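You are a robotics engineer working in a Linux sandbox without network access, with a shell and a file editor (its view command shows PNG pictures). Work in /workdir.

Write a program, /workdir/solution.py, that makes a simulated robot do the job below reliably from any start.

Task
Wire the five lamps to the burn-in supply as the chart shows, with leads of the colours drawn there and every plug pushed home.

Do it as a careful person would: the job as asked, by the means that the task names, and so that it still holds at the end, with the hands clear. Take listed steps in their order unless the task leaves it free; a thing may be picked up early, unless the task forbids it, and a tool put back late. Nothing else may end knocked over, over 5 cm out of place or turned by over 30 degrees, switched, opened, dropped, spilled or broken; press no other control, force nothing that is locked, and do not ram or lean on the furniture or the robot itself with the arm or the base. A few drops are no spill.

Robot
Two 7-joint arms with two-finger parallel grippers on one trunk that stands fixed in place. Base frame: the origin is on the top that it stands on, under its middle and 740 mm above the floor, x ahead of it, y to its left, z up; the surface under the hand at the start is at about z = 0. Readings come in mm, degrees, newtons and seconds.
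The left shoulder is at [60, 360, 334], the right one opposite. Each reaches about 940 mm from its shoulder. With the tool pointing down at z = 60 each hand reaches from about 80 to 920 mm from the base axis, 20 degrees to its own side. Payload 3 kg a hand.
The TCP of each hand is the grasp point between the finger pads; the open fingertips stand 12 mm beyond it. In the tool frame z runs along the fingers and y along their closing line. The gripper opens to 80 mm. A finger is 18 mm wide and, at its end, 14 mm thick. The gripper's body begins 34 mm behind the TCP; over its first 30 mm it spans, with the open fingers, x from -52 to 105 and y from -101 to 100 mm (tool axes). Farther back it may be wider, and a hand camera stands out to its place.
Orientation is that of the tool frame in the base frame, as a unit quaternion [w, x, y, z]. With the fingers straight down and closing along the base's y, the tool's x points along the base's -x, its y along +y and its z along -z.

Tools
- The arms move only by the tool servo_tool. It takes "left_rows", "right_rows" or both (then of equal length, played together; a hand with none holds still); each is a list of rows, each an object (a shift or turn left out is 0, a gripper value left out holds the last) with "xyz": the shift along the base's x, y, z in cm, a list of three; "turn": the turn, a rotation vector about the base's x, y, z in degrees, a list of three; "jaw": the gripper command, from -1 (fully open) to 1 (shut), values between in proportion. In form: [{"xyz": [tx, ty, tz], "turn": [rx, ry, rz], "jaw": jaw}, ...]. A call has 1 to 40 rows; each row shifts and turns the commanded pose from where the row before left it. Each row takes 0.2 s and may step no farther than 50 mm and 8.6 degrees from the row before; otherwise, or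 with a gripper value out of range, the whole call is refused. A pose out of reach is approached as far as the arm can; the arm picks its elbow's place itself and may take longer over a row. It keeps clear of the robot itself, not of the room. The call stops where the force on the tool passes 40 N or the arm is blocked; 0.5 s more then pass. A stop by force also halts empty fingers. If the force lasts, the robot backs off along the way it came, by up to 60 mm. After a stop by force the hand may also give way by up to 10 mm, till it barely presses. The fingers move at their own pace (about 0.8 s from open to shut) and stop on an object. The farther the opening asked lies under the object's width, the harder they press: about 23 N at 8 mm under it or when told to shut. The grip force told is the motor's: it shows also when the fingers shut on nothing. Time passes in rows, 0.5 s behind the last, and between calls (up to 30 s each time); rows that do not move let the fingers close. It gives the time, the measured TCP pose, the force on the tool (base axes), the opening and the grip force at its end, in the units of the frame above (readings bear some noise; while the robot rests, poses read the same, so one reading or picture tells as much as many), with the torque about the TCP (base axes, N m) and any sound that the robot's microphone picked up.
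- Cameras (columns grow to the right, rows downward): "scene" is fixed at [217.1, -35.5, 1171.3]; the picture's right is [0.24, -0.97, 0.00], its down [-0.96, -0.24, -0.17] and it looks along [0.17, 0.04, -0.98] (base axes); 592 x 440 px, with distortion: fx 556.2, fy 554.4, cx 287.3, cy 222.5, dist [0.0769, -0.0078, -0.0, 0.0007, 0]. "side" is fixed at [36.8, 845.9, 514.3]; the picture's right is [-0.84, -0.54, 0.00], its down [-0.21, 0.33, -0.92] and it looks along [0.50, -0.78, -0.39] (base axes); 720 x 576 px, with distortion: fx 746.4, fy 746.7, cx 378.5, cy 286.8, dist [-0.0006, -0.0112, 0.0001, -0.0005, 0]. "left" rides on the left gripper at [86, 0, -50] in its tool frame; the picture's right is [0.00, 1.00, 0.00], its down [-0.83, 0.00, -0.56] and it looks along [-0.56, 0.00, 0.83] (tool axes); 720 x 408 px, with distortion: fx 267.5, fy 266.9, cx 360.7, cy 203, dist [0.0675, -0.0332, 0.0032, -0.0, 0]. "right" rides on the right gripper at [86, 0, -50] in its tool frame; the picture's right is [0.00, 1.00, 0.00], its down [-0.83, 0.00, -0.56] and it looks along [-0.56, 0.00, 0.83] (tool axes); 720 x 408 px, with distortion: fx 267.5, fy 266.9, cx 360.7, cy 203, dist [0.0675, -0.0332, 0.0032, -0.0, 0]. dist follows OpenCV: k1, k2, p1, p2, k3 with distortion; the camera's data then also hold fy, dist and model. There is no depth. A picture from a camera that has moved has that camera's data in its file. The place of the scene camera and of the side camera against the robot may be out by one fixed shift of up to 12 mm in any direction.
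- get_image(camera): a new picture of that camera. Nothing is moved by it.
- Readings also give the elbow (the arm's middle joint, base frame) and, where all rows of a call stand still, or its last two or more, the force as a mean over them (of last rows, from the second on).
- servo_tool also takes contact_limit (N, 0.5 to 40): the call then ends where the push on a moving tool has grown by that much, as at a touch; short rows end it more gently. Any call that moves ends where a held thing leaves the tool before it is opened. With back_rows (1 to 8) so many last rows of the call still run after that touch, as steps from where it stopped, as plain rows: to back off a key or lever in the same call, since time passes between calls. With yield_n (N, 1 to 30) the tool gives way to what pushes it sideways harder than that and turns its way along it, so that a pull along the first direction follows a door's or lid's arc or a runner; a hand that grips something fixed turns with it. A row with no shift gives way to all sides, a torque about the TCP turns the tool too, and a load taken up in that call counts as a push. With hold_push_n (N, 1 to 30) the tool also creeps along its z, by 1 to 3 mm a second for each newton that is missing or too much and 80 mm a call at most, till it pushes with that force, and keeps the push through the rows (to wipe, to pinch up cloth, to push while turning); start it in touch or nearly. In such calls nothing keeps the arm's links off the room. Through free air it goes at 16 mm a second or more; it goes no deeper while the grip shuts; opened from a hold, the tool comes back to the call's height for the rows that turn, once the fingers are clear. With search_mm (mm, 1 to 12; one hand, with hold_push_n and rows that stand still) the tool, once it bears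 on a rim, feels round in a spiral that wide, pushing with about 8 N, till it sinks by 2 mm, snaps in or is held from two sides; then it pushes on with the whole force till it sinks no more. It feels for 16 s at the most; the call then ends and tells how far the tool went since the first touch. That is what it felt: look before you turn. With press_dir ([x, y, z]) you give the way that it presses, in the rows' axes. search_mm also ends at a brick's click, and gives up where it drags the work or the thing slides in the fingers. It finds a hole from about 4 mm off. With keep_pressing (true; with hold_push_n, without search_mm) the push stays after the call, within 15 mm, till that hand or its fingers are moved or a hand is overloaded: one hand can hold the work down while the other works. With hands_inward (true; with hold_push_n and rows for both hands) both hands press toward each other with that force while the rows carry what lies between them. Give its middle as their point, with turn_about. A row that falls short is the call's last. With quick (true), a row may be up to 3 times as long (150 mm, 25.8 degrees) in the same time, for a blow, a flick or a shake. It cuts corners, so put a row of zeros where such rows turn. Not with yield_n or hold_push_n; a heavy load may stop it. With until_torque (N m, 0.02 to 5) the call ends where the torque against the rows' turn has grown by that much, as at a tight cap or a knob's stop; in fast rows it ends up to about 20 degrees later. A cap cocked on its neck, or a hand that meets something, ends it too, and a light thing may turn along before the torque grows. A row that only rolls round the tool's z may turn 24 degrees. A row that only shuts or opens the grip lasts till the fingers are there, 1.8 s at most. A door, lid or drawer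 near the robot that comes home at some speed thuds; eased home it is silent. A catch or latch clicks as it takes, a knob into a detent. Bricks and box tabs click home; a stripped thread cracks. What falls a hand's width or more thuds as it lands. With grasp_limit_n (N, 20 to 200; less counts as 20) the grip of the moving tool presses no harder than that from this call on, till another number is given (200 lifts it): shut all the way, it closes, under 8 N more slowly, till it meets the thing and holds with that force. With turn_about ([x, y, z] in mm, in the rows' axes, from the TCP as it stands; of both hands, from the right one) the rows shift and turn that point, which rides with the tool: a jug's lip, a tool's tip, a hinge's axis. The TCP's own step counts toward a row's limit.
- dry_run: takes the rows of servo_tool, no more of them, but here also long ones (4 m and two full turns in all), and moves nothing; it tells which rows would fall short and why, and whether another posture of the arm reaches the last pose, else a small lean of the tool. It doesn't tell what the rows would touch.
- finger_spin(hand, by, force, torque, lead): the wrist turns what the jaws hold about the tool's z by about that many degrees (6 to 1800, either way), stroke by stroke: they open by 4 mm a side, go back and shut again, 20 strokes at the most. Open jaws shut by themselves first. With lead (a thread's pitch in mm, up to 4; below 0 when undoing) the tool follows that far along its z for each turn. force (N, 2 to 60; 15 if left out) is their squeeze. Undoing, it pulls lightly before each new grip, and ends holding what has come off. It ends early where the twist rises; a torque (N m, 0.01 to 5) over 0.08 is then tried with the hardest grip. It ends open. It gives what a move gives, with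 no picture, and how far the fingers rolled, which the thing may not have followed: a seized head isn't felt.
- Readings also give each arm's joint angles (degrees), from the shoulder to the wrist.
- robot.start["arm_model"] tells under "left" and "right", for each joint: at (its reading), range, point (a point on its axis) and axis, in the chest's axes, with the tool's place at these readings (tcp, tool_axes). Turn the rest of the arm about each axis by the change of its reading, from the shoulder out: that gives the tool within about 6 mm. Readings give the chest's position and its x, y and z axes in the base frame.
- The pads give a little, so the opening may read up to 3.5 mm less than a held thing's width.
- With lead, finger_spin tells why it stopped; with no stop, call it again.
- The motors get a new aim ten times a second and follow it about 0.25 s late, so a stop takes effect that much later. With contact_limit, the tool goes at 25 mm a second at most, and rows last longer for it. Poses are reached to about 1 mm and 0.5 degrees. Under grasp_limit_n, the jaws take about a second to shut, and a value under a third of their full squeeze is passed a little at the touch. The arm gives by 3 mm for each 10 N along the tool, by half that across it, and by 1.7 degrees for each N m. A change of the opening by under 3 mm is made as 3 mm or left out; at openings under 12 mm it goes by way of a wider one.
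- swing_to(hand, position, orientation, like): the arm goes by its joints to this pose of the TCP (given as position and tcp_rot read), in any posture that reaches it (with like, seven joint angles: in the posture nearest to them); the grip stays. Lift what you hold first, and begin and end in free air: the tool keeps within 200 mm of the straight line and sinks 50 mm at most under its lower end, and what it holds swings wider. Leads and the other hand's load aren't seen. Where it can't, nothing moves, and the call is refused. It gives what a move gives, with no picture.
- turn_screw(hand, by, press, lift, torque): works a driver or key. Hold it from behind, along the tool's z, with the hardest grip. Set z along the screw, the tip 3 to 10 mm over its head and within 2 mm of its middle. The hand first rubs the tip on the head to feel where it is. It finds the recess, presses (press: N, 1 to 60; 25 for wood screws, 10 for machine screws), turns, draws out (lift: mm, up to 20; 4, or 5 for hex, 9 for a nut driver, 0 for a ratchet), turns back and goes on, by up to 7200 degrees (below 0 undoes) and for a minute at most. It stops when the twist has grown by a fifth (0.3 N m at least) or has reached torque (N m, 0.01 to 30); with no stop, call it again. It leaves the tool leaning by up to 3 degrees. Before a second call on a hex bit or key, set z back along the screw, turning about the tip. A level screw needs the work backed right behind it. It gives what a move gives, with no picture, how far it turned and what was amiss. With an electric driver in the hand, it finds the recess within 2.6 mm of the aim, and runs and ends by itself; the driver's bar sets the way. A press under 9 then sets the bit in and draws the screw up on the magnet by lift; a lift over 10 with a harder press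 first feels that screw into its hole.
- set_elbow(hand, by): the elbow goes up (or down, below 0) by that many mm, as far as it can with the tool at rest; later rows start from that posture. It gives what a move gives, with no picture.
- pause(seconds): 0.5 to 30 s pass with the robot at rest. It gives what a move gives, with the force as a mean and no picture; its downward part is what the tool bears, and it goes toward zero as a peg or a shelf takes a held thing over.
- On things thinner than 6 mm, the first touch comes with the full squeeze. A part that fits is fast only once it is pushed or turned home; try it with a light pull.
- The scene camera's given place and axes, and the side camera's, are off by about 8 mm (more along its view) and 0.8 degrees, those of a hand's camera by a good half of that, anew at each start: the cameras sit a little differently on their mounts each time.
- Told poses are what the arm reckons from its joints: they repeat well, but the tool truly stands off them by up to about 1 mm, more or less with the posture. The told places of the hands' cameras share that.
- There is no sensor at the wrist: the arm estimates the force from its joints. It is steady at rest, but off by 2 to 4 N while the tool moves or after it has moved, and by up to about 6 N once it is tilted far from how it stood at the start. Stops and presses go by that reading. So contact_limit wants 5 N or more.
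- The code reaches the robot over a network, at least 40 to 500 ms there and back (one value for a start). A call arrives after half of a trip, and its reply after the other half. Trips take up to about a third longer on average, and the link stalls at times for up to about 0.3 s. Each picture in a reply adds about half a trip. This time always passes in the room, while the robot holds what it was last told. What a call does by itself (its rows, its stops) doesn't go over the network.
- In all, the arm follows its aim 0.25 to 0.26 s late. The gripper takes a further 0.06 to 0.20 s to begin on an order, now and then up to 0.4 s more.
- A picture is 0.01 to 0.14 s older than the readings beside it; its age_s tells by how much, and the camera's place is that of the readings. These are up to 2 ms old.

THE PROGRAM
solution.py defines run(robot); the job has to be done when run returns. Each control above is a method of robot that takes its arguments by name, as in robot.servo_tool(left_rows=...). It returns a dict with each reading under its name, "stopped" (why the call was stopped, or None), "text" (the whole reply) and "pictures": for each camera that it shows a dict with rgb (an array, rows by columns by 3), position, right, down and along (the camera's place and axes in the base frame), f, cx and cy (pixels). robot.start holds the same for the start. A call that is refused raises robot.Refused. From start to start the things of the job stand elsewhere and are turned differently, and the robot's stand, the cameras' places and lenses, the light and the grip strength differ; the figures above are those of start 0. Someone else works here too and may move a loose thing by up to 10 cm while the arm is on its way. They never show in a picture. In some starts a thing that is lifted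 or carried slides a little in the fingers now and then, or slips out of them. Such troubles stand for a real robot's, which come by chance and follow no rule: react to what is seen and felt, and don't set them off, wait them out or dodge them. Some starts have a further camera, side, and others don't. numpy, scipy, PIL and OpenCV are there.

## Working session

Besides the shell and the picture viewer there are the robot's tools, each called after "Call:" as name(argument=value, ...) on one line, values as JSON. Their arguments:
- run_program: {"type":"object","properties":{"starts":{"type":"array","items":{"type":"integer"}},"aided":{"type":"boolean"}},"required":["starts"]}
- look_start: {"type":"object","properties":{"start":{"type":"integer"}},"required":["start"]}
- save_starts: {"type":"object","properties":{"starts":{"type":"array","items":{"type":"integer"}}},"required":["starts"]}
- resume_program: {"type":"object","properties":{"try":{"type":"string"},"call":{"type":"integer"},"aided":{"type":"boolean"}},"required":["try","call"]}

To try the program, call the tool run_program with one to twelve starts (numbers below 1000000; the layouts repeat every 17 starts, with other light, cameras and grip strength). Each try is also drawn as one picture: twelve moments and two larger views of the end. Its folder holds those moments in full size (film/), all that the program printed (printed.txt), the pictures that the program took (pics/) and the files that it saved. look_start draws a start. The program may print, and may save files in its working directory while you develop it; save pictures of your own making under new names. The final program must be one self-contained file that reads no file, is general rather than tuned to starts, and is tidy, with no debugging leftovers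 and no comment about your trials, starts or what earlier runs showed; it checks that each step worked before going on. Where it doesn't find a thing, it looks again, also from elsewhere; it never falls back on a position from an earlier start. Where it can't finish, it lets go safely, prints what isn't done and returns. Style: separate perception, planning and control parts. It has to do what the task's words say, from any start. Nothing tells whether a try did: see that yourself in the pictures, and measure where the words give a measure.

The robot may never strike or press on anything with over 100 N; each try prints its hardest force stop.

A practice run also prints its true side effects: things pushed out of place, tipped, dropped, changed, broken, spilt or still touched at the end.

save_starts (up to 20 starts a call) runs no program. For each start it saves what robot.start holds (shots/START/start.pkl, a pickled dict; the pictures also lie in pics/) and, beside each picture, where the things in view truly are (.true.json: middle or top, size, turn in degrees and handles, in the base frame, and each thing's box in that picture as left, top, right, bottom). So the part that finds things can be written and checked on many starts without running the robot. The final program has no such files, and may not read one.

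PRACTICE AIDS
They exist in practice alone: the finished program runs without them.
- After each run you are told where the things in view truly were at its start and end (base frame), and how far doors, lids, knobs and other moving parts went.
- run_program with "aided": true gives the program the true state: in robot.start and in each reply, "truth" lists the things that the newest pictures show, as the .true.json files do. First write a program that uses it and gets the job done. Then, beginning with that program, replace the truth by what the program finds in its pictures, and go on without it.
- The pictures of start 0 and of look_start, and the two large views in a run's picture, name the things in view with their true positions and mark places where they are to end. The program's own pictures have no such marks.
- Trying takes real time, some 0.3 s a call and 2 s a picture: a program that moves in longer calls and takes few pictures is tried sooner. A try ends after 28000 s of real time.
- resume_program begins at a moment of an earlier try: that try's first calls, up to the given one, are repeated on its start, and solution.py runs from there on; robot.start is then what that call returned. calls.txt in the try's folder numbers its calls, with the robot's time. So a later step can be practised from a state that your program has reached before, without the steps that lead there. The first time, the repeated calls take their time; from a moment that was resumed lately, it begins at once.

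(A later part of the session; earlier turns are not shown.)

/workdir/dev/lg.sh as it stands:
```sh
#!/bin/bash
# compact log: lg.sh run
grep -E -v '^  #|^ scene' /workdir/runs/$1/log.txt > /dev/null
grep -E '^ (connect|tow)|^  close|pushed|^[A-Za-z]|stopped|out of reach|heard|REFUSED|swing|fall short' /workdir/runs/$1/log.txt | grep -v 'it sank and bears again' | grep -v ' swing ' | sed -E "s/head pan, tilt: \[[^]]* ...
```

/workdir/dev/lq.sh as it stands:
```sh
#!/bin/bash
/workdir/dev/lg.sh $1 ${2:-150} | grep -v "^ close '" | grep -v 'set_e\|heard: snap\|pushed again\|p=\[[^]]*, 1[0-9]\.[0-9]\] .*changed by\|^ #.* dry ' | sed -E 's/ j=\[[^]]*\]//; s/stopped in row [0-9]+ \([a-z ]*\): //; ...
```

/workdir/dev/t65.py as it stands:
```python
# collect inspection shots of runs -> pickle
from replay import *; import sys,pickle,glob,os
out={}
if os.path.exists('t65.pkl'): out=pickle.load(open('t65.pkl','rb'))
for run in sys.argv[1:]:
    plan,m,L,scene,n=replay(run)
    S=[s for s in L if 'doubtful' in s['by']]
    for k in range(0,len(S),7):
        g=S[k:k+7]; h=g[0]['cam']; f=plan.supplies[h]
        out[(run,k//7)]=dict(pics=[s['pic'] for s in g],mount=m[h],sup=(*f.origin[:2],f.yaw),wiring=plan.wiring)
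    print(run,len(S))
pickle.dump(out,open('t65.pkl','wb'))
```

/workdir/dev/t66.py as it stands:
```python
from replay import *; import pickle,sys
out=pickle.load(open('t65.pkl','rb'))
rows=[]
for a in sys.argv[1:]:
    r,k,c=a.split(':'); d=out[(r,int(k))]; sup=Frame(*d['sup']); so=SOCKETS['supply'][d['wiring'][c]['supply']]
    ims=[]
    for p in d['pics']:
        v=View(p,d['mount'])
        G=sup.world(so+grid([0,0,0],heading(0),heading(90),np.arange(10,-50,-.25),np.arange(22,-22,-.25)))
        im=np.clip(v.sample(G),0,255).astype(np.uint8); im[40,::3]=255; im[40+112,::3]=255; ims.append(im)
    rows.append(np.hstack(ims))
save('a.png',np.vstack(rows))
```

```bash
cd /workdir; for r in 230 249 236 253 218; do echo == $r; dev/lq.sh 051_start$r 170 | grep -v "STOPPED\|regrip" | grep -v "^ pushed.* 1$" | cut -c1-170; done
```

```text
== 230
 connect 'black', 'left', [362.9, 312.2, 14.5], yaw=7.5), cost=1.0, yaw=7.5) supply [217.5 115.6 7. ]
 tow 'orange', 'right', [ 447. , -532.2, 14.5], yaw=7.6), cost=0.5, yaw=7.6)
 connect 'orange', 'left', [162.1, 11.5, 14.5], yaw=-146.6), cost=0.6, yaw=-146.6) supply [219.3 -52.4 7. ]
 connect 'orange', 'right', [187.7, -68.3, 14.5], yaw=75.6), opening=44.0, cost=3.6, yaw=75.6) lamp None
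 connect 'green', 'right', [ 524. , -465.3, 14.5], yaw=22.3), cost=0.4, yaw=22.3) supply [222.8 156.2 7. ]
 connect 'black', 'right', [205.7, 80.8, 14.5], yaw=88.2), cost=0.2, yaw=88.2) lamp None
 tow 'green', 'right', [257.9, 89.3, 13. ], yaw=101.1), cost=1.9, yaw=101.1, ahead=97.0)
 connect 'green', 'right', [182.1, 122.7, 14.5], yaw=190.4), cost=0.4, yaw=-169.5) lamp None
 connect 'blue', 'left', [370.2, 188. , 14.5], yaw=1.7), cost=0.5, yaw=1.7) supply [203.7 190.2 7. ]
 pushed blue left [-17.5 1.2 0.9] 0
FAILED push blue
 connect 'blue', 'left', [414.7, 212.3, 14.5], yaw=-95.3), cost=0.9, yaw=-95.3) supply [203.7 190.2 7. ]
 pushed blue left [-18. 1.3 -0.5] 0
FAILED push blue
 connect 'blue', 'left', [209.6, 40.3, 14.5], yaw=-180.9), cost=0.8, yaw=179.0) supply [203.7 190.2 7. ]
 pushed blue left [-18.7 0.8 -0.5] 0
FAILED push blue
 connect 'blue', 'left', [403.1, 207.2, 14.5], yaw=-79.1), cost=1.0, yaw=-79.1) supply [305.5 253.6 7. ]
 pushed blue left [-19.5 1.6 -0.6] 0
FAILED push blue
 connect 'blue', 'left', [201.4, 55.9, 14.5], yaw=-144.8), cost=0.3, yaw=-144.8) supply [203.7 190.2 7. ]
 tow 'red', 'left', [344.5, 139.5, 13. ], yaw=-27.6), cost=2.0, yaw=332.3, ahead=85.0)
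 connect 'red', 'left', [348.3, 155.4, 14.5], yaw=-96.6), cost=0.4, yaw=-96.6) supply [406.9 298.6 7. ]
 connect 'red', 'right', [386.6, 280.6, 14.5], yaw=67.4), cost=0.3, yaw=67.4) lamp None
 connect 'blue', 'right', [195.9, 168.2, 14.5], yaw=93.0), cost=0.8, yaw=93.0) lamp None
inspect 0
gaps black:-0.5 orange:-0.3 green:-0.1 blue:2.9 red:-0.4
inspect 0
gaps black:-0.4 orange:-0.3 green:0.2 blue:3.0 red:-0.1
inspect 0
gaps black:-0.4 orange:-0.4 green:0.2 blue:3.0 red:-0.2
done in 17 clock 2584
Pressed, but not seen to be home in the supply: blue
real time 1624 cpu 71
== 249
 tow 'green', 'left', [ 263.9, -224.5, 13. ], yaw=3.4), cost=3.1, yaw=3.4, ahead=169.0)
 connect 'orange', 'right', [ 481.9, -353.9, 14.5], yaw=-32.0), cost=1.1, yaw=-32.0) supply [ 407.8 -498.4 7. ]
 connect 'black', 'right', [472.1, 242.4, 14.5], yaw=35.9), cost=1.2, yaw=35.9) supply [ 435.4 -422.1 7. ]
 connect 'orange', 'right', [ 376.9, -475.9, 14.5], yaw=-58.9), cost=0.5, yaw=-58.9) lamp None
 connect 'green', 'left', [360.3, 520.6, 14.5], yaw=-136.2), cost=0.3, yaw=-136.2) supply [337.8 288.4 7. ]
 connect 'green', 'right', [316.5, 261.8, 14.5], yaw=82.8), cost=0.6, yaw=82.8) lamp None
 connect 'black', 'right', [ 424.9, -368.5, 14.5], yaw=-77.5), cost=0.4, yaw=-77.5) lamp None
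 connect 'red', 'right', [353.7, 239.9, 14.5], yaw=17.4), opening=60.0, cost=1.7, yaw=17.4) supply [ 169.7 -181.2 7. ]
 connect 'blue', 'right', [277.2, 197.7, 14.5], yaw=0.9), opening=32.0, cost=2.0, yaw=12.9) supply [316.5 280.3 7. ]
 connect 'blue', 'right', [277.5, 251.3, 14.5], yaw=69.4), cost=1.1, yaw=69.4) lamp None
 connect 'red', 'left', [ 174.4, -154.9, 14.5], yaw=-108.2), cost=1.1, yaw=-108.2) lamp None
inspect 0
gaps orange:0.1 black:None green:0.0 red:-0.2 blue:-0.3
 #352 servo l t=1254 p=[312.2, -116.6, 53.6] w=28.2 the force on the tool changed by as much as was aske
inspect 0
gaps orange:1.0 black:1.3 green:-0.1 red:-0.5 blue:-0.4
 #438 servo l t=1461 p=[309.6, -114.9, 52.6] w=13.2 the force on the tool passed its limit at 40 N (the rea
inspect 0
gaps orange:-0.0 black:0.6 green:-0.0 red:-0.4 blue:-0.4
done in 11 clock 1747
real time 1018 cpu 53
== 236
 connect 'black', 'left', [405.9, 355.3, 14.5], yaw=-12.4), cost=0.3, yaw=-12.4) supply [210.8 89.1 7. ]
 tow 'orange', 'right', [ 359.1, -465.1, 14.7], yaw=169.0, pitch=-15.0), cost=2.5, yaw=529.0, ahead=-49.0)
 connect 'orange', 'left', [360.6, 279.9, 14.5], yaw=23.3), cost=1.3, yaw=23.3) supply [224.2 27.4 7. ]
 connect 'orange', 'right', [219.8, -21.3, 14.5], yaw=92.7), cost=1.1, yaw=92.7) lamp None
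 connect 'green', 'right', [ 445.9, -472.2, 14.5], yaw=20.4), cost=0.4, yaw=20.4) supply [247.8 187. 7. ]
 tow 'green', 'right', [221.3, 76.6, 14.7], yaw=58.6, pitch=-15.0), opening=36.0, cost=4.4, yaw=82.6, ahead=49.0)
 close None
MISSED green
 connect 'black', 'right', [188.2, 53.8, 14.5], yaw=94.4), cost=3.3, yaw=94.4) lamp None
 #201 servo r t=760 p=[398.0, -149.7, 103.7] w=13.2 the force on the tool passed its limit at 40 N (the 
 pushed black right [-25.6 -0.3 -1.7] 0
FAILED push black
 connect 'black', 'right', [185.4, 79.7, 14.5], yaw=118.9), cost=0.6, yaw=118.9) lamp None
 tow 'green', 'left', [221.1, 42. , 13. ], yaw=-93.0), cost=2.0, yaw=266.9, ahead=-79.0)
 tow 'green', 'right', [263.5, 13.7, 13. ], yaw=18.8), opening=32.0, cost=3.5, yaw=30.8, ahead=127.0)
 tow 'green', 'right', [281.1, 37.5, 14.9], yaw=102.7, pitch=18.0), cost=2.5, yaw=102.7, ahead=49.0)
 tow 'green', 'left', [269.1, 56.8, 13. ], yaw=-88.1), cost=2.2, yaw=271.8, ahead=-79.0)
 tow 'green', 'left', [297.7, 3.8, 15.4], yaw=-168.2, pitch=32.0), opening=32.0, cost=4.8, yaw=203.7, ahead=-133.0)
 close None
MISSED green
 connect 'green', 'right', [248.4, 94.2, 14.5], yaw=173.7), cost=5.4, yaw=173.7) lamp None
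 connect 'blue', 'left', [377.2, 189. , 14.5], yaw=5.0), cost=0.9, yaw=5.0) supply [169.6 177.6 7. ]
 tow 'red', 'right', [337.7, 200. , 13. ], yaw=122.9), cost=2.0, yaw=482.9, ahead=-103.0)
 connect 'red', 'left', [180.6, 61.2, 14.5], yaw=-172.2), cost=1.0, yaw=-172.2) supply [351. 314.9 7. ]
 connect 'red', 'right', [322.7, 292.8, 14.5], yaw=78.4), cost=0.7, yaw=78.4) lamp None
 connect 'blue', 'right', [151.2, 144.3, 14.5], yaw=99.0), cost=1.2, yaw=99.0) lamp None
inspect 0
gaps black:-0.1 orange:-0.1 green:-0.0 blue:-0.2 red:-0.0
done in 19 clock 1939
real time 1129 cpu 68
== 253
 connect 'black', 'left', [405. , 356.2, 14.5], yaw=-12.4), cost=0.4, yaw=-12.4) supply [216.4 66.5 7. ]
 tow 'orange', 'right', [ 358.8, -463.7, 14.7], yaw=171.0, pitch=-15.0), cost=2.8, yaw=531.0, ahead=-49.0)
 connect 'orange', 'left', [360.9, 281.1, 14.5], yaw=-11.4), cost=1.3, yaw=-11.4) supply [216.3 1.5 7. ]
 tow 'orange', 'right', [ 216.2, -100.6, 14.9], yaw=99.7, pitch=18.0), cost=2.3, yaw=99.7, ahead=49.0)
 #120 servo r t=464 p=[214.9, -100.4, 15.1] w=28.3 the force on the tool passed its limit at 40 N (the 
 connect 'orange', 'right', [ 419.9, -530.9, 14.5], yaw=-5.1), cost=0.5, yaw=-5.1) lamp None
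 pushed orange right [-19.9 -0.8 2.1] 0
FAILED push orange
 connect 'orange', 'right', [212.6, -60.7, 14.5], yaw=100.0), cost=3.6, yaw=100.0) lamp None
 connect 'green', 'right', [ 441.5, -469.3, 14.5], yaw=18.8), cost=0.4, yaw=18.8) supply [306.3 191. 7. ]
 tow 'green', 'right', [238.1, 82.7, 13. ], yaw=50.5), opening=60.0, cost=3.3, yaw=50.5, ahead=115.0)
 connect 'green', 'right', [207.9, 88.7, 14.5], yaw=93.3), cost=0.4, yaw=93.3) lamp None
 connect 'black', 'right', [198.8, 40.8, 14.5], yaw=91.6), cost=0.3, yaw=91.6) lamp None
 connect 'blue', 'left', [376.3, 189.8, 14.5], yaw=5.5), cost=1.0, yaw=5.5) supply [180.5 184.3 7. ]
 tow 'red', 'right', [314.1, 170.5, 13. ], yaw=154.5), cost=2.0, yaw=514.5, ahead=-109.0)
 connect 'red', 'left', [350.4, 200.4, 14.5], yaw=17.1), cost=0.2, yaw=17.1) supply [350.5 316.1 7. ]
 connect 'red', 'right', [318.8, 248.7, 14.5], yaw=66.5), cost=0.5, yaw=66.5) lamp None
 connect 'blue', 'right', [158.4, 151.3, 14.5], yaw=102.9), cost=1.1, yaw=102.9) lamp None
inspect 0
gaps black:-0.9 orange:-0.8 green:-0.7 blue:-0.6 red:-0.4
done in 15 clock 1723
real time 993 cpu 53
== 218
 connect 'black', 'left', [369.4, 467.2, 14.5], yaw=32.9), cost=0.4, yaw=32.9) supply [243.7 206.6 7. ]
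 connect 'orange', 'right', [ 424.1, -361.9, 14.5], yaw=20.0), cost=0.7, yaw=20.0) supply [ 419.1 -462.1 7. ]
 connect 'orange', 'right', [ 393.9, -443.5, 14.5], yaw=-65.2), cost=0.8, yaw=-65.2) lamp None
 pushed orange right [-19.1 0.2 -2.7] 0
FAILED push orange
 connect 'orange', 'right', [ 374.2, -362.8, 14.5], yaw=-44.8), cost=0.7, yaw=-44.8) lamp None
 connect 'green', 'right', [ 595.2, -263.7, 14.5], yaw=-0.5), cost=0.5, yaw=-0.5) supply [ 389.4 -337.4 7. ]
 connect 'green', 'right', [ 376.8, -315. , 14.5], yaw=-63.9), cost=0.6, yaw=-63.9) lamp None
 connect 'black', 'right', [219.1, 175.8, 14.5], yaw=98.0), cost=0.7, yaw=98.0) lamp None
 connect 'blue', 'left', [517.3, 286.4, 14.5], yaw=11.9), cost=1.2, yaw=11.9) supply [ 201.9 -159.5 7. ]
 connect 'red', 'left', [454.1, 279.8, 14.5], yaw=-34.3), opening=60.0, cost=2.2, yaw=-34.3) supply [472.1 444.1 7. ]
 connect 'red', 'left', [446.6, 409.7, 14.5], yaw=60.1), cost=0.4, yaw=60.1) lamp None
 connect 'blue', 'left', [ 193.8, -126.4, 14.5], yaw=-105.8), cost=0.4, yaw=-105.8) lamp None
inspect 0
gaps black:-0.3 orange:-0.5 green:-0.1 blue:-0.1 red:0.1
done in 11 clock 1235
real time 763 cpu 33
```

```bash
cd /workdir/dev; python3 t65.py 051_start230 051_start249; python3 t66.py 051_start230:0:blue 051_start230:2:blue 051_start249:0:black 051_start249:2:black
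```

```text
051_start230 21
051_start249 21
```

View /workdir/v/a.png

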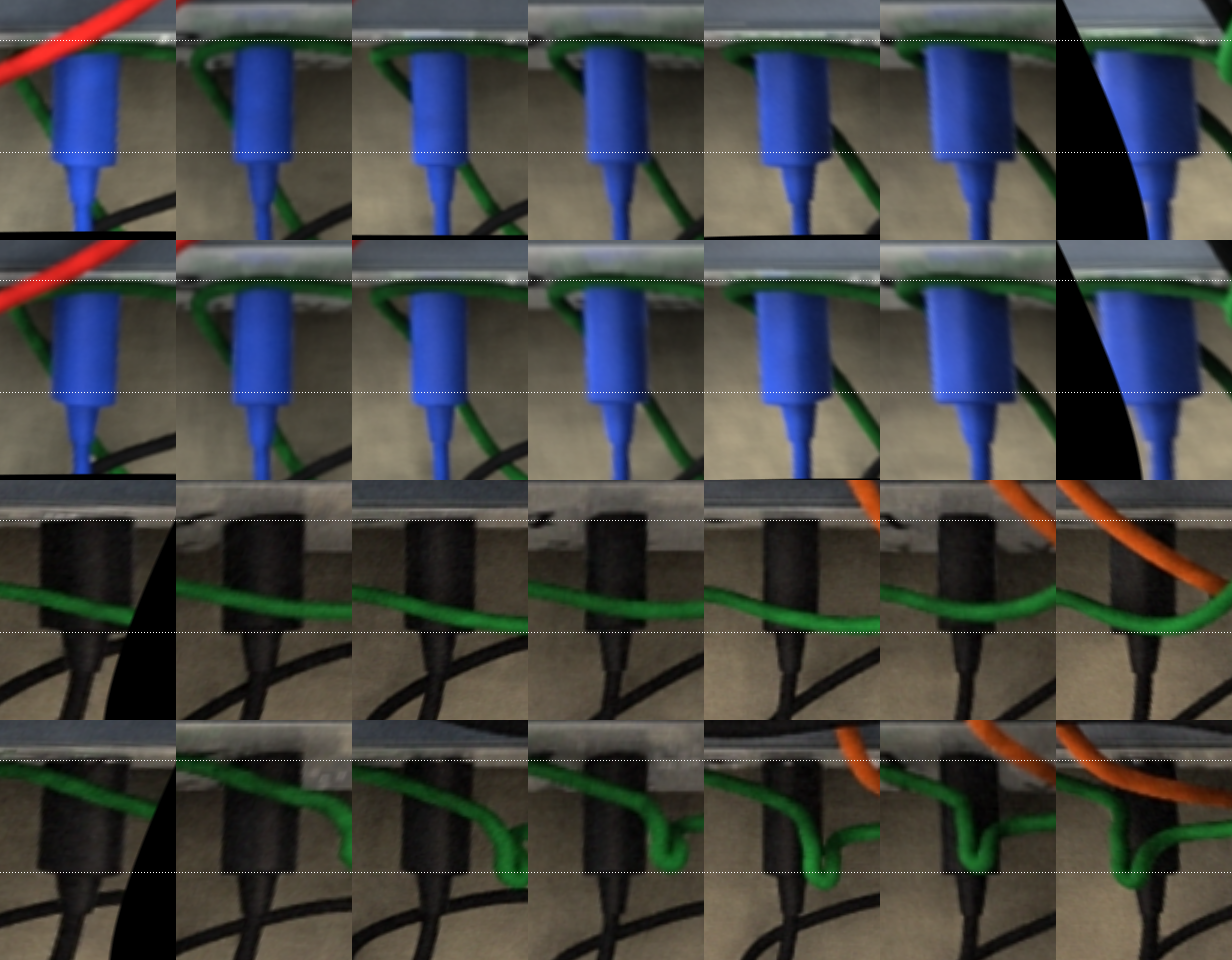

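```bash
cd /workdir; wc -l src/*; cat src/40_job.py
```

```text
  195 src/00_head.py
   59 src/10_view.py
   73 src/11_supply.py
   55 src/12_chart.py
  111 src/13_leads.py
   89 src/14_scene.py
  503 src/20_plan.py
  149 src/30_arms.py
  430 src/40_job.py
 1664 total
class GiveUp(Exception):
    """The job cannot go on."""


class Job:
    """Runs the work: look, take a plug, push it home, check, and so on till all ten are in."""

    def __init__(self, robot):
        self.arms = Arms(robot)
        self.plan = None
        self.last_hand = "left"
        self.doubts = []            # the ends that were not seen to be home at the last look
        self.pressed = Counter()    # how often each end was pressed again since it went in

    def view_from(self, hand, pose):
        self.arms.travel(hand, pose, opening=80)
        return self.arms.look(hand)

    def study(self):
        """Find and read the chart, find the supply, and fit both cameras to it."""
        chart, wiring = self.study_chart()
        supply, supplies = self.find_supply(), {}
        for hand in HANDS:
            self.arms.mounts[hand], supplies[hand] = self.calibrate(hand, supply)
            self.last_hand = hand
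        self.plan = Planner(supplies, chart, wiring)

    def study_chart(self):
        for pose in (pose_at(400, 340, 380, 0, -22), pose_at(330, 250, 400, 0, -15), pose_at(450, 450, 380, 0, -22),
                     pose_at(380, 0, 400, 0, -22), pose_at(330, -200, 400, -20, -22)):
            view = self.view_from("left", pose)
            chart = find_chart(view)
            wiring = chart and read_chart(view, chart)
            if wiring:
                return chart, wiring
        raise GiveUp("the chart could not be read")

    def find_supply(self):
        for pose in (pose_at(430, 0, 380, 0, 15), pose_at(430, -150, 400, 0, 10), pose_at(520, 150, 420, 0, 10)):
            supply = find_supply(self.view_from("left", pose))
            if supply:
                return supply
        raise GiveUp("the supply was not found")

    def calibrate(self, hand, supply):
        """Picture the sockets from several sides. Gives the camera's mount and the supply's frame for this hand."""
        pictures, side = [], SIDE[hand]
        self.arms.travel(hand, Pose(supply.world([-50, -40 * side, TRAVEL_HEIGHT]), supply.yaw), opening=80)
        for views in (((-50, 0, 175, 0, -15), (-40, 70, 150, -35, -10), (-55, 0, 90, 0, 0), (-50, -60, 150, 10, -10)),
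                      ((-70, -30, 120, 0, -10), (-30, -90, 170, 20, -5), (-40, 20, 140, -20, 0))):
            for x, y, z, yaw, pitch in views:
                pose = Pose(supply.world([x, y * side, z]), supply.yaw + yaw * side, pitch)
                while reach_margin(hand, pose) < 15:
                    pose = pose.shifted(-10 * side * supply.axes[:, 1])
                self.arms.move(hand, pose)
                pictures.append(self.arms.look(hand).picture)
            result = calibrate(pictures, supply)
            if result:
                return result
        raise GiveUp("the supply's sockets were not found")

    def survey(self, wide=False):
        """Map the table in front of the supply and on both sides of it."""
        maps = []
        for hand in (self.last_hand, other(self.last_hand)):
            maps += [TableMap(self.view_from(hand, pose), low, high, 1.5, self.plan.solids())
                     for pose, low, high in self.plan.lookouts(hand, not maps, wide)]
            self.arms.park(hand)
        return Scene(maps, self.plan.supply)

    def close_look(self, hold, exact):
        """The hold as it shows from the hand's present place, or None."""
        hand, place = hold.hand, self.arms.aim[hold.hand].xyz
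        table = TableMap(self.arms.look(hand), place - 120, place + 120, 0.8, self.plan.solids(),
                         PLUG_RADIUS if hold.plug else CABLE_RADIUS)
        scene = Scene([table], self.plan.supply)
        if not hold.plug:
            return self.plan.pinch(scene, hold.colour, hand, hold.place, hold.yaw, hold.pose.pitch)
        plug = min(scene.plugs_of(hold.colour), key=lambda plug: np.linalg.norm(plug.xyz - hold.place), default=None)
        return plug and self.plan.grasp(scene, plug, hand, exact)

    def aim_at(self, hold, exact):
        """Hover over a hold and look at it again from close by. Gives the hold as it is seen now, or None.

        A lead that has eluded the hand more than once is pulled out of its tangle by a poor hold too.
        """
        arms, hand = self.arms, hold.hand
        bold = not exact and self.plan.elusive(hold.colour)
        worst = max(hold.cost, FAIR_GRASP) + 1 if exact else WORST_GRASP
        if not arms.travel(hand, hold.pose.at_height(LOOK_HEIGHT), opening=80):
            return None
        for _ in range(3):
            hover, seen = arms.aim[hand], self.close_look(hold, exact)
            if not seen or abs(seen.pose.yaw - hover.yaw) > 60:
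                return hold if bold else None
            if seen.cost > worst and not bold:
                return None
            hold = seen._replace(ahead=hold.ahead)
            if np.linalg.norm((hold.pose.xyz - hover.xyz)[:2]) < 30 and abs(hold.pose.yaw - hover.yaw) < 15:
                return hold
            if not arms.move(hand, hold.pose.at_height(LOOK_HEIGHT)):
                return None
        return None

    def touch_down(self, hand, pose):
        """Go down to a pose gently, and stay just short of what the fingers meet on the way."""
        self.arms.move(hand, pose.shifted(6.5 * UP), contact_limit=8)
        if not self.arms.move(hand, pose, contact_limit=6, stride=0.5):
            self.arms.move(hand, self.arms.aim[hand].shifted(1.2 * UP))

    def shut_on(self, hold):
        """Lower the fingers round a hold and shut them; for a cable, which may arch, also higher up.

        Tells whether they hold what they should.
        """
        arms, hand = self.arms, hold.hand
        if arms.move(hand, hold.pose.shifted(65 * UP), hold.pose.shifted(18 * UP), opening=hold.opening, stride=25):
            self.touch_down(hand, hold.pose if hold.plug else hold.pose.shifted(-3.5 * UP))
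            arms.shut(hand)
        for _ in range(3):
            if not hold.plug and arms.opening(hand) < CABLE_WIDTHS[0]:
                arms.move(hand, opening=hold.opening, rest=3)
                arms.move(hand, arms.aim[hand].shifted(16 * UP))
                arms.shut(hand)
        return self.holds(hold) and arms.opening(hand) < (PLUG_WIDTHS if hold.plug else CABLE_WIDTHS)[1]

    def holds(self, hold):
        """Whether the plug or the cable is still between the fingers."""
        return self.arms.opening(hold.hand) > (PLUG_WIDTHS if hold.plug else CABLE_WIDTHS)[0]

    def let_go(self, hand, opening=GRASP_OPENING):
        """Leave what a hand holds on the table."""
        self.arms.move(hand, opening=opening, rest=4)
        self.arms.move(hand, self.arms.aim[hand].shifted(60 * UP), stride=20)
        self.arms.shed(hand)

    def back_off(self, hand):
        """Leave a plug in its socket."""
        self.arms.move(hand, opening=GRASP_OPENING, rest=4)
        clear = self.arms.aim[hand].shifted(-15 * heading(self.arms.aim[hand].yaw))
        self.arms.move(hand, clear, clear.shifted(60 * UP), stride=20)

    def take(self, hold, exact):
        """Take a loose plug or a cable. Gives the hold as taken, or None."""
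        self.last_hand = hold.hand
        seen = self.aim_at(hold, exact)
        if seen and self.shut_on(seen):
            return seen
        if seen:
            self.let_go(hold.hand)
        self.plan.failures.append(hold)
        return None

    def take_seated(self, hold):
        """Take hold of a plug in its socket. Tells whether that worked."""
        self.last_hand = hold.hand
        return self.arms.travel(hold.hand, hold.pose.shifted(65 * UP), opening=hold.opening) and self.shut_on(hold)

    def carry(self, hold, poses):
        """Carry a hold through the poses, gently in case the lead is caught. Tells whether it got there.

        At the end of a high stretch the elbow is raised, or it would stay in the arm's way on the way down.
        """
        self.plan.on_top = hold.colour
        top = max((count for count, pose in enumerate(poses, 1) if pose.xyz[2] > TRAVEL_HEIGHT), default=len(poses))
        if top < len(poses):
            if not self.carry(hold, poses[:top]):
                return False
            self.arms.raise_elbow(hold.hand)
            poses = poses[top:]
        return self.holds(hold) and self.arms.move(hold.hand, *poses, contact_limit=SNAG_FORCE) and self.holds(hold)

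    def lay(self, hold, way):
        """Carry a hold along a way that ends on the table, and leave it there. Tells whether it got there.

        A cable, or a plug that has slid down to its tail, is let go while it still hangs: pressed down,
        it springs up and hooks onto a finger.
        """
        if not way:
            return False
        if not self.holds(hold):
            hold = hold._replace(plug=None)
        end = way[-1].shifted((18 if hold.plug else max(CABLE_DROP, 0.7 * abs(hold.ahead))) * UP)
        if not self.carry(hold, [*(pose for pose in way[:-1] if pose.xyz[2] > end.xyz[2]), end]):
            return False
        if hold.plug:
            self.touch_down(hold.hand, way[-1])
        self.let_go(hold.hand, opening=GRASP_OPENING if hold.plug else 80)
        return True

    def release(self, hand):
        """Lower whatever a hand still holds till it rests on something, and let go."""
        opening = self.arms.opening(hand)
        if CABLE_WIDTHS[0] < opening < GRASP_OPENING - 8:
            height = GRASP_HEIGHT + (CABLE_DROP if opening < CABLE_WIDTHS[1] else 5)
            self.arms.move(hand, self.arms.aim[hand].at_height(height), contact_limit=8)
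        self.let_go(hand)

    def put_back(self, hold, way):
        """Bring a lead that is caught back along its way, and press home the plug that it has tugged at."""
        tugged = "force" in (self.arms.state["stopped"] or "")
        self.plan.failures.append(hold)
        if not self.lay(hold, retraced([hold.pose, *way], self.arms.position(hold.hand))):
            self.release(hold.hand)
        if tugged and (hold.colour, "supply") in self.plan.plugged:
            self.reseat((hold.colour, "supply"))

    def way_down(self, scene, hold):
        """The best way along which the arm can lay down what it holds; empty if there is none."""
        layings = self.plan.layings(hold, self.arms.aim[hold.hand], self.plan.landings(scene, hold.colour))
        for _, landing, way in islice(layings, 24):
            if self.arms.can(hold.hand, *way):
                self.plan.used_spots.append((hold.colour, landing.xyz))
                return way
        return []

    def set_aside(self, scene, hold):
        """Lay a plug that is held before its socket on the table. Where it is caught, try to put it in instead."""
        start, way = self.arms.aim[hold.hand], self.way_down(scene, hold)
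        if not self.lay(hold, way):
            self.plan.failures.append(hold)
            back = retraced([start, *way], self.arms.position(hold.hand))
            if not (self.carry(hold, back) and self.plug_in(hold)):
                self.release(hold.hand)

    def move_lead(self, scene, hold):
        """Lay a lead out afresh, so that a plug of it can be grasped."""
        taken = self.take(hold, exact=False)
        if taken:
            way = self.way_down(scene, taken)
            if not self.lay(taken, way):
                self.put_back(taken, way)

    def rock(self, hand, seat, snaps):
        """Press a plug that jams in its socket's mouth, and tilt it up and down about that till it snaps in."""
        arms, axis = self.arms, heading(seat.yaw)
        mouth = seat.xyz + (PLUG_FRONT + GRASP_BEHIND) * axis - (GRASP_HEIGHT - PLUG_RADIUS) * UP
        for pitch in (0, -7, -14, -21, 0, 7):
            if arms.heard["snap"] == snaps:
                start = arms.aim[hand]
                swing = start._replace(pitch=pitch).axes @ start.axes.T
                tilted = Pose(mouth + swing @ (start.xyz - mouth), start.yaw, pitch)
                arms.press(hand, axis, PUSH_FORCE, tilted, spin=1.5, rest=4)

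    def regrip(self, hand, seat):
        """Take a plug that has snapped in anew, and press it fully home: it may sit askew in the fingers.

        The way back is gone twice: the first time takes up what the arm has given under the push.
        """
        axis = heading(seat.yaw)
        self.arms.move(hand, opening=GRASP_OPENING - 6, rest=2)
        for _ in range(2):
            self.arms.move(hand, seat.shifted(-5 * axis), stride=5)
        self.arms.shut(hand)
        if self.arms.opening(hand) > PLUG_WIDTHS[0]:
            self.arms.press(hand, axis, PUSH_FORCE, rest=6)

    def push_home(self, hold):
        """Feel the held plug into its socket. Tells whether it snapped in."""
        arms, hand = self.arms, hold.hand
        seat = self.plan.seat(hand, hold.colour)
        axis, snaps = heading(seat.yaw), arms.heard["snap"]

        def short():
            return (seat.xyz - arms.position(hand)) @ axis

        for up in (0, 5, -4):
            if not self.carry(hold, [seat.shifted(up * UP - STAND_OFF * axis)]):
                return False
            arms.move(hand, seat.shifted(up * UP - (PIN + 4) * axis), stride=2, contact_limit=6)
            arms.press(hand, axis, PUSH_FORCE - 2, rest=3, search_mm=5)
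            if arms.state["stopped"] or short() < 7.5:
                self.rock(hand, seat, snaps)
            if arms.heard["snap"] > snaps:
                self.regrip(hand, seat)
                return True
            slid = short() < 4
            arms.move(hand, arms.aim[hand].shifted((short() - STAND_OFF) * axis), stride=10)
            if slid:
                break
        return False

    def plug_in(self, hold):
        """Push the held plug home and leave it there. Tells whether that worked."""
        if not self.push_home(hold):
            return False
        end = (hold.colour, self.plan.next_row(hold.colour))
        self.plan.plugged.append(end)
        self.pressed[end] = 0
        self.back_off(hold.hand)
        return True

    def connect(self, scene, hold, spot):
        """Take a plug, bring it to its socket and push it home."""
        taken = self.take(hold, exact=True)
        if not taken:
            return
        if spot is not None:
            self.plan.used_spots.append((hold.colour, spot))
        way = self.plan.carry_way(taken, spot)
        if not self.carry(taken, way):
            self.put_back(taken, way)
        elif self.plug_in(taken):
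            self.plan.stuck = []
        else:
            self.set_aside(scene, taken)

    def park_anew(self, scene, hold):
        """Lift a lead by the plug that is held before its socket, and lay its other plug elsewhere.

        Tells whether the hand is then back before the socket.
        """
        for _, spot in self.plan.parking(scene, hold):
            way = self.plan.carry_way(hold, spot)
            if self.arms.can(hold.hand, *way):
                self.plan.used_spots.append((hold.colour, spot))
                return self.carry(hold, way) or self.carry(
                    hold, retraced([hold.pose, *way], self.arms.position(hold.hand)))
        return False

    def unplug(self, scene, end):
        """Pull a plug out. A lead that is stuck is laid out afresh and plugged in again; any other is set aside."""
        hold, pops = self.plan.seated_hold(*end), self.arms.heard["pop"]
        if self.take_seated(hold):
            hold = hold._replace(pose=hold.pose.shifted(-STAND_OFF * heading(hold.yaw)))
            self.arms.move(hold.hand, hold.pose, stride=5)
            self.arms.heard["pop"] = pops
            self.plan.plugged.remove(end)
            afresh = hold.colour in self.plan.stuck and end[1] == "supply" and self.park_anew(scene, hold)
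            if afresh and self.plug_in(hold):
                self.plan.stuck = []
            else:
                self.set_aside(scene, hold._replace(pose=hold.pose.at_height(GRASP_HEIGHT)))
        else:
            self.plan.failures.append(hold)
            self.leave_socket(hold, end)

    def leave_socket(self, hold, end):
        """Take the hand away from a socket, noting whether its fingers had found it empty."""
        down = self.arms.position(hold.hand)[2] < hold.pose.xyz[2] + 3
        if down and self.arms.opening(hold.hand) < PLUG_WIDTHS[0]:
            self.plan.plugged.remove(end)
        self.back_off(hold.hand)

    def reseat(self, end):
        """Feel whether a plug is still in its socket, and press it home."""
        hold = self.plan.seated_hold(*end)
        if self.take_seated(hold):
            self.arms.press(hold.hand, heading(hold.yaw), PUSH_FORCE, rest=6)
        self.leave_socket(hold, end)

    def doubtful(self):
        """The supply's plugs that are not seen to be home. They are looked at from many sides, past the cables."""
        plan, maps = self.plan, []
        hand = plan.inspector()
        supply, (first, *rest) = plan.supplies[hand], plan.inspection(hand)
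        self.arms.travel(hand, first, opening=80)
        for pose in (first, *rest):
            self.arms.move(hand, pose)
            maps.append(socket_map(self.arms.look(hand), supply))
        self.last_hand = hand
        gaps = {end: stand_out(maps, supply, plan.socket(*end), end[0]) for end in plan.plugged if end[1] == "supply"}
        usual = np.median([0.0, *(gap for gap in gaps.values() if gap is not None)])
        return [end for end, gap in gaps.items() if gap is None or gap > usual + HOME_GAP]

    def inspect(self):
        """Check the plugs, as a tug can ease them out without a sound. Tells whether all ten are home.

        The supply's plugs lie among the cables, so only doubtful ones are pressed again, twice at the most.
        """
        self.arms.heard["pop"] = 0
        self.doubts = self.doubtful()
        loose = [end for end in self.doubts if self.pressed[end] < 2]
        self.pressed.update(loose)
        for end in loose + [end for end in self.plan.plugged if end[1] == "lamp"]:
            self.reseat(end)
        return not (loose or self.plan.undone() or self.arms.heard["pop"])

    def attempt(self, scene, leads, worst):
        """Do the most promising task on these leads that the arm can. Tells whether there was one."""
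        for _, hold, way, connects, spot in islice(self.plan.tasks(scene, leads, worst), 60):
            if self.arms.can(hold.hand, *self.arms.way_to(hold.hand, hold.pose), *way):
                if connects:
                    self.connect(scene, hold, spot)
                else:
                    self.move_lead(scene, hold)
                return True
        return False

    def step(self):
        """Look at the table and do something for the leads that are due; else free them; else try any lead anew."""
        plan = self.plan
        for wide, worst in ((False, FAIR_GRASP), (True, WORST_GRASP)):
            scene = self.survey(wide)
            if self.attempt(scene, plan.wanted(any_lead=wide), worst):
                return
        end, plan.stuck = plan.to_unplug(scene), plan.wanted()
        if end:
            self.unplug(scene, end)
            return
        plan.stuck, plan.failures = [], plan.failures[-1:]
        if not self.attempt(scene, plan.undone(), WORST_GRASP):
            raise GiveUp("no way was found to take the remaining leads")

    def work(self):
        self.study()
        for _ in range(MOST_STEPS):
            if self.plan.undone() and not self.arms.heard["pop"]:
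                self.step()
            elif self.inspect():
                return
        raise GiveUp("too many attempts failed")

    def withdraw(self):
        """Put down what is still held and take both hands clear."""
        for hand in (self.last_hand, other(self.last_hand)):
            if self.arms.opening(hand) < GRASP_OPENING - 8:
                self.release(hand)
            self.arms.park(hand)


def run(robot):
    job = Job(robot)
    try:
        job.work()
        if job.doubts:
            print("Pressed, but not seen to be home in the supply:", *(colour for colour, _ in job.doubts))
    except (GiveUp, robot.Refused) as trouble:
        print(f"Not done: {trouble}. Leads not known to be wired:", *(job.plan.undone() if job.plan else COLOURS))
    job.withdraw()
```

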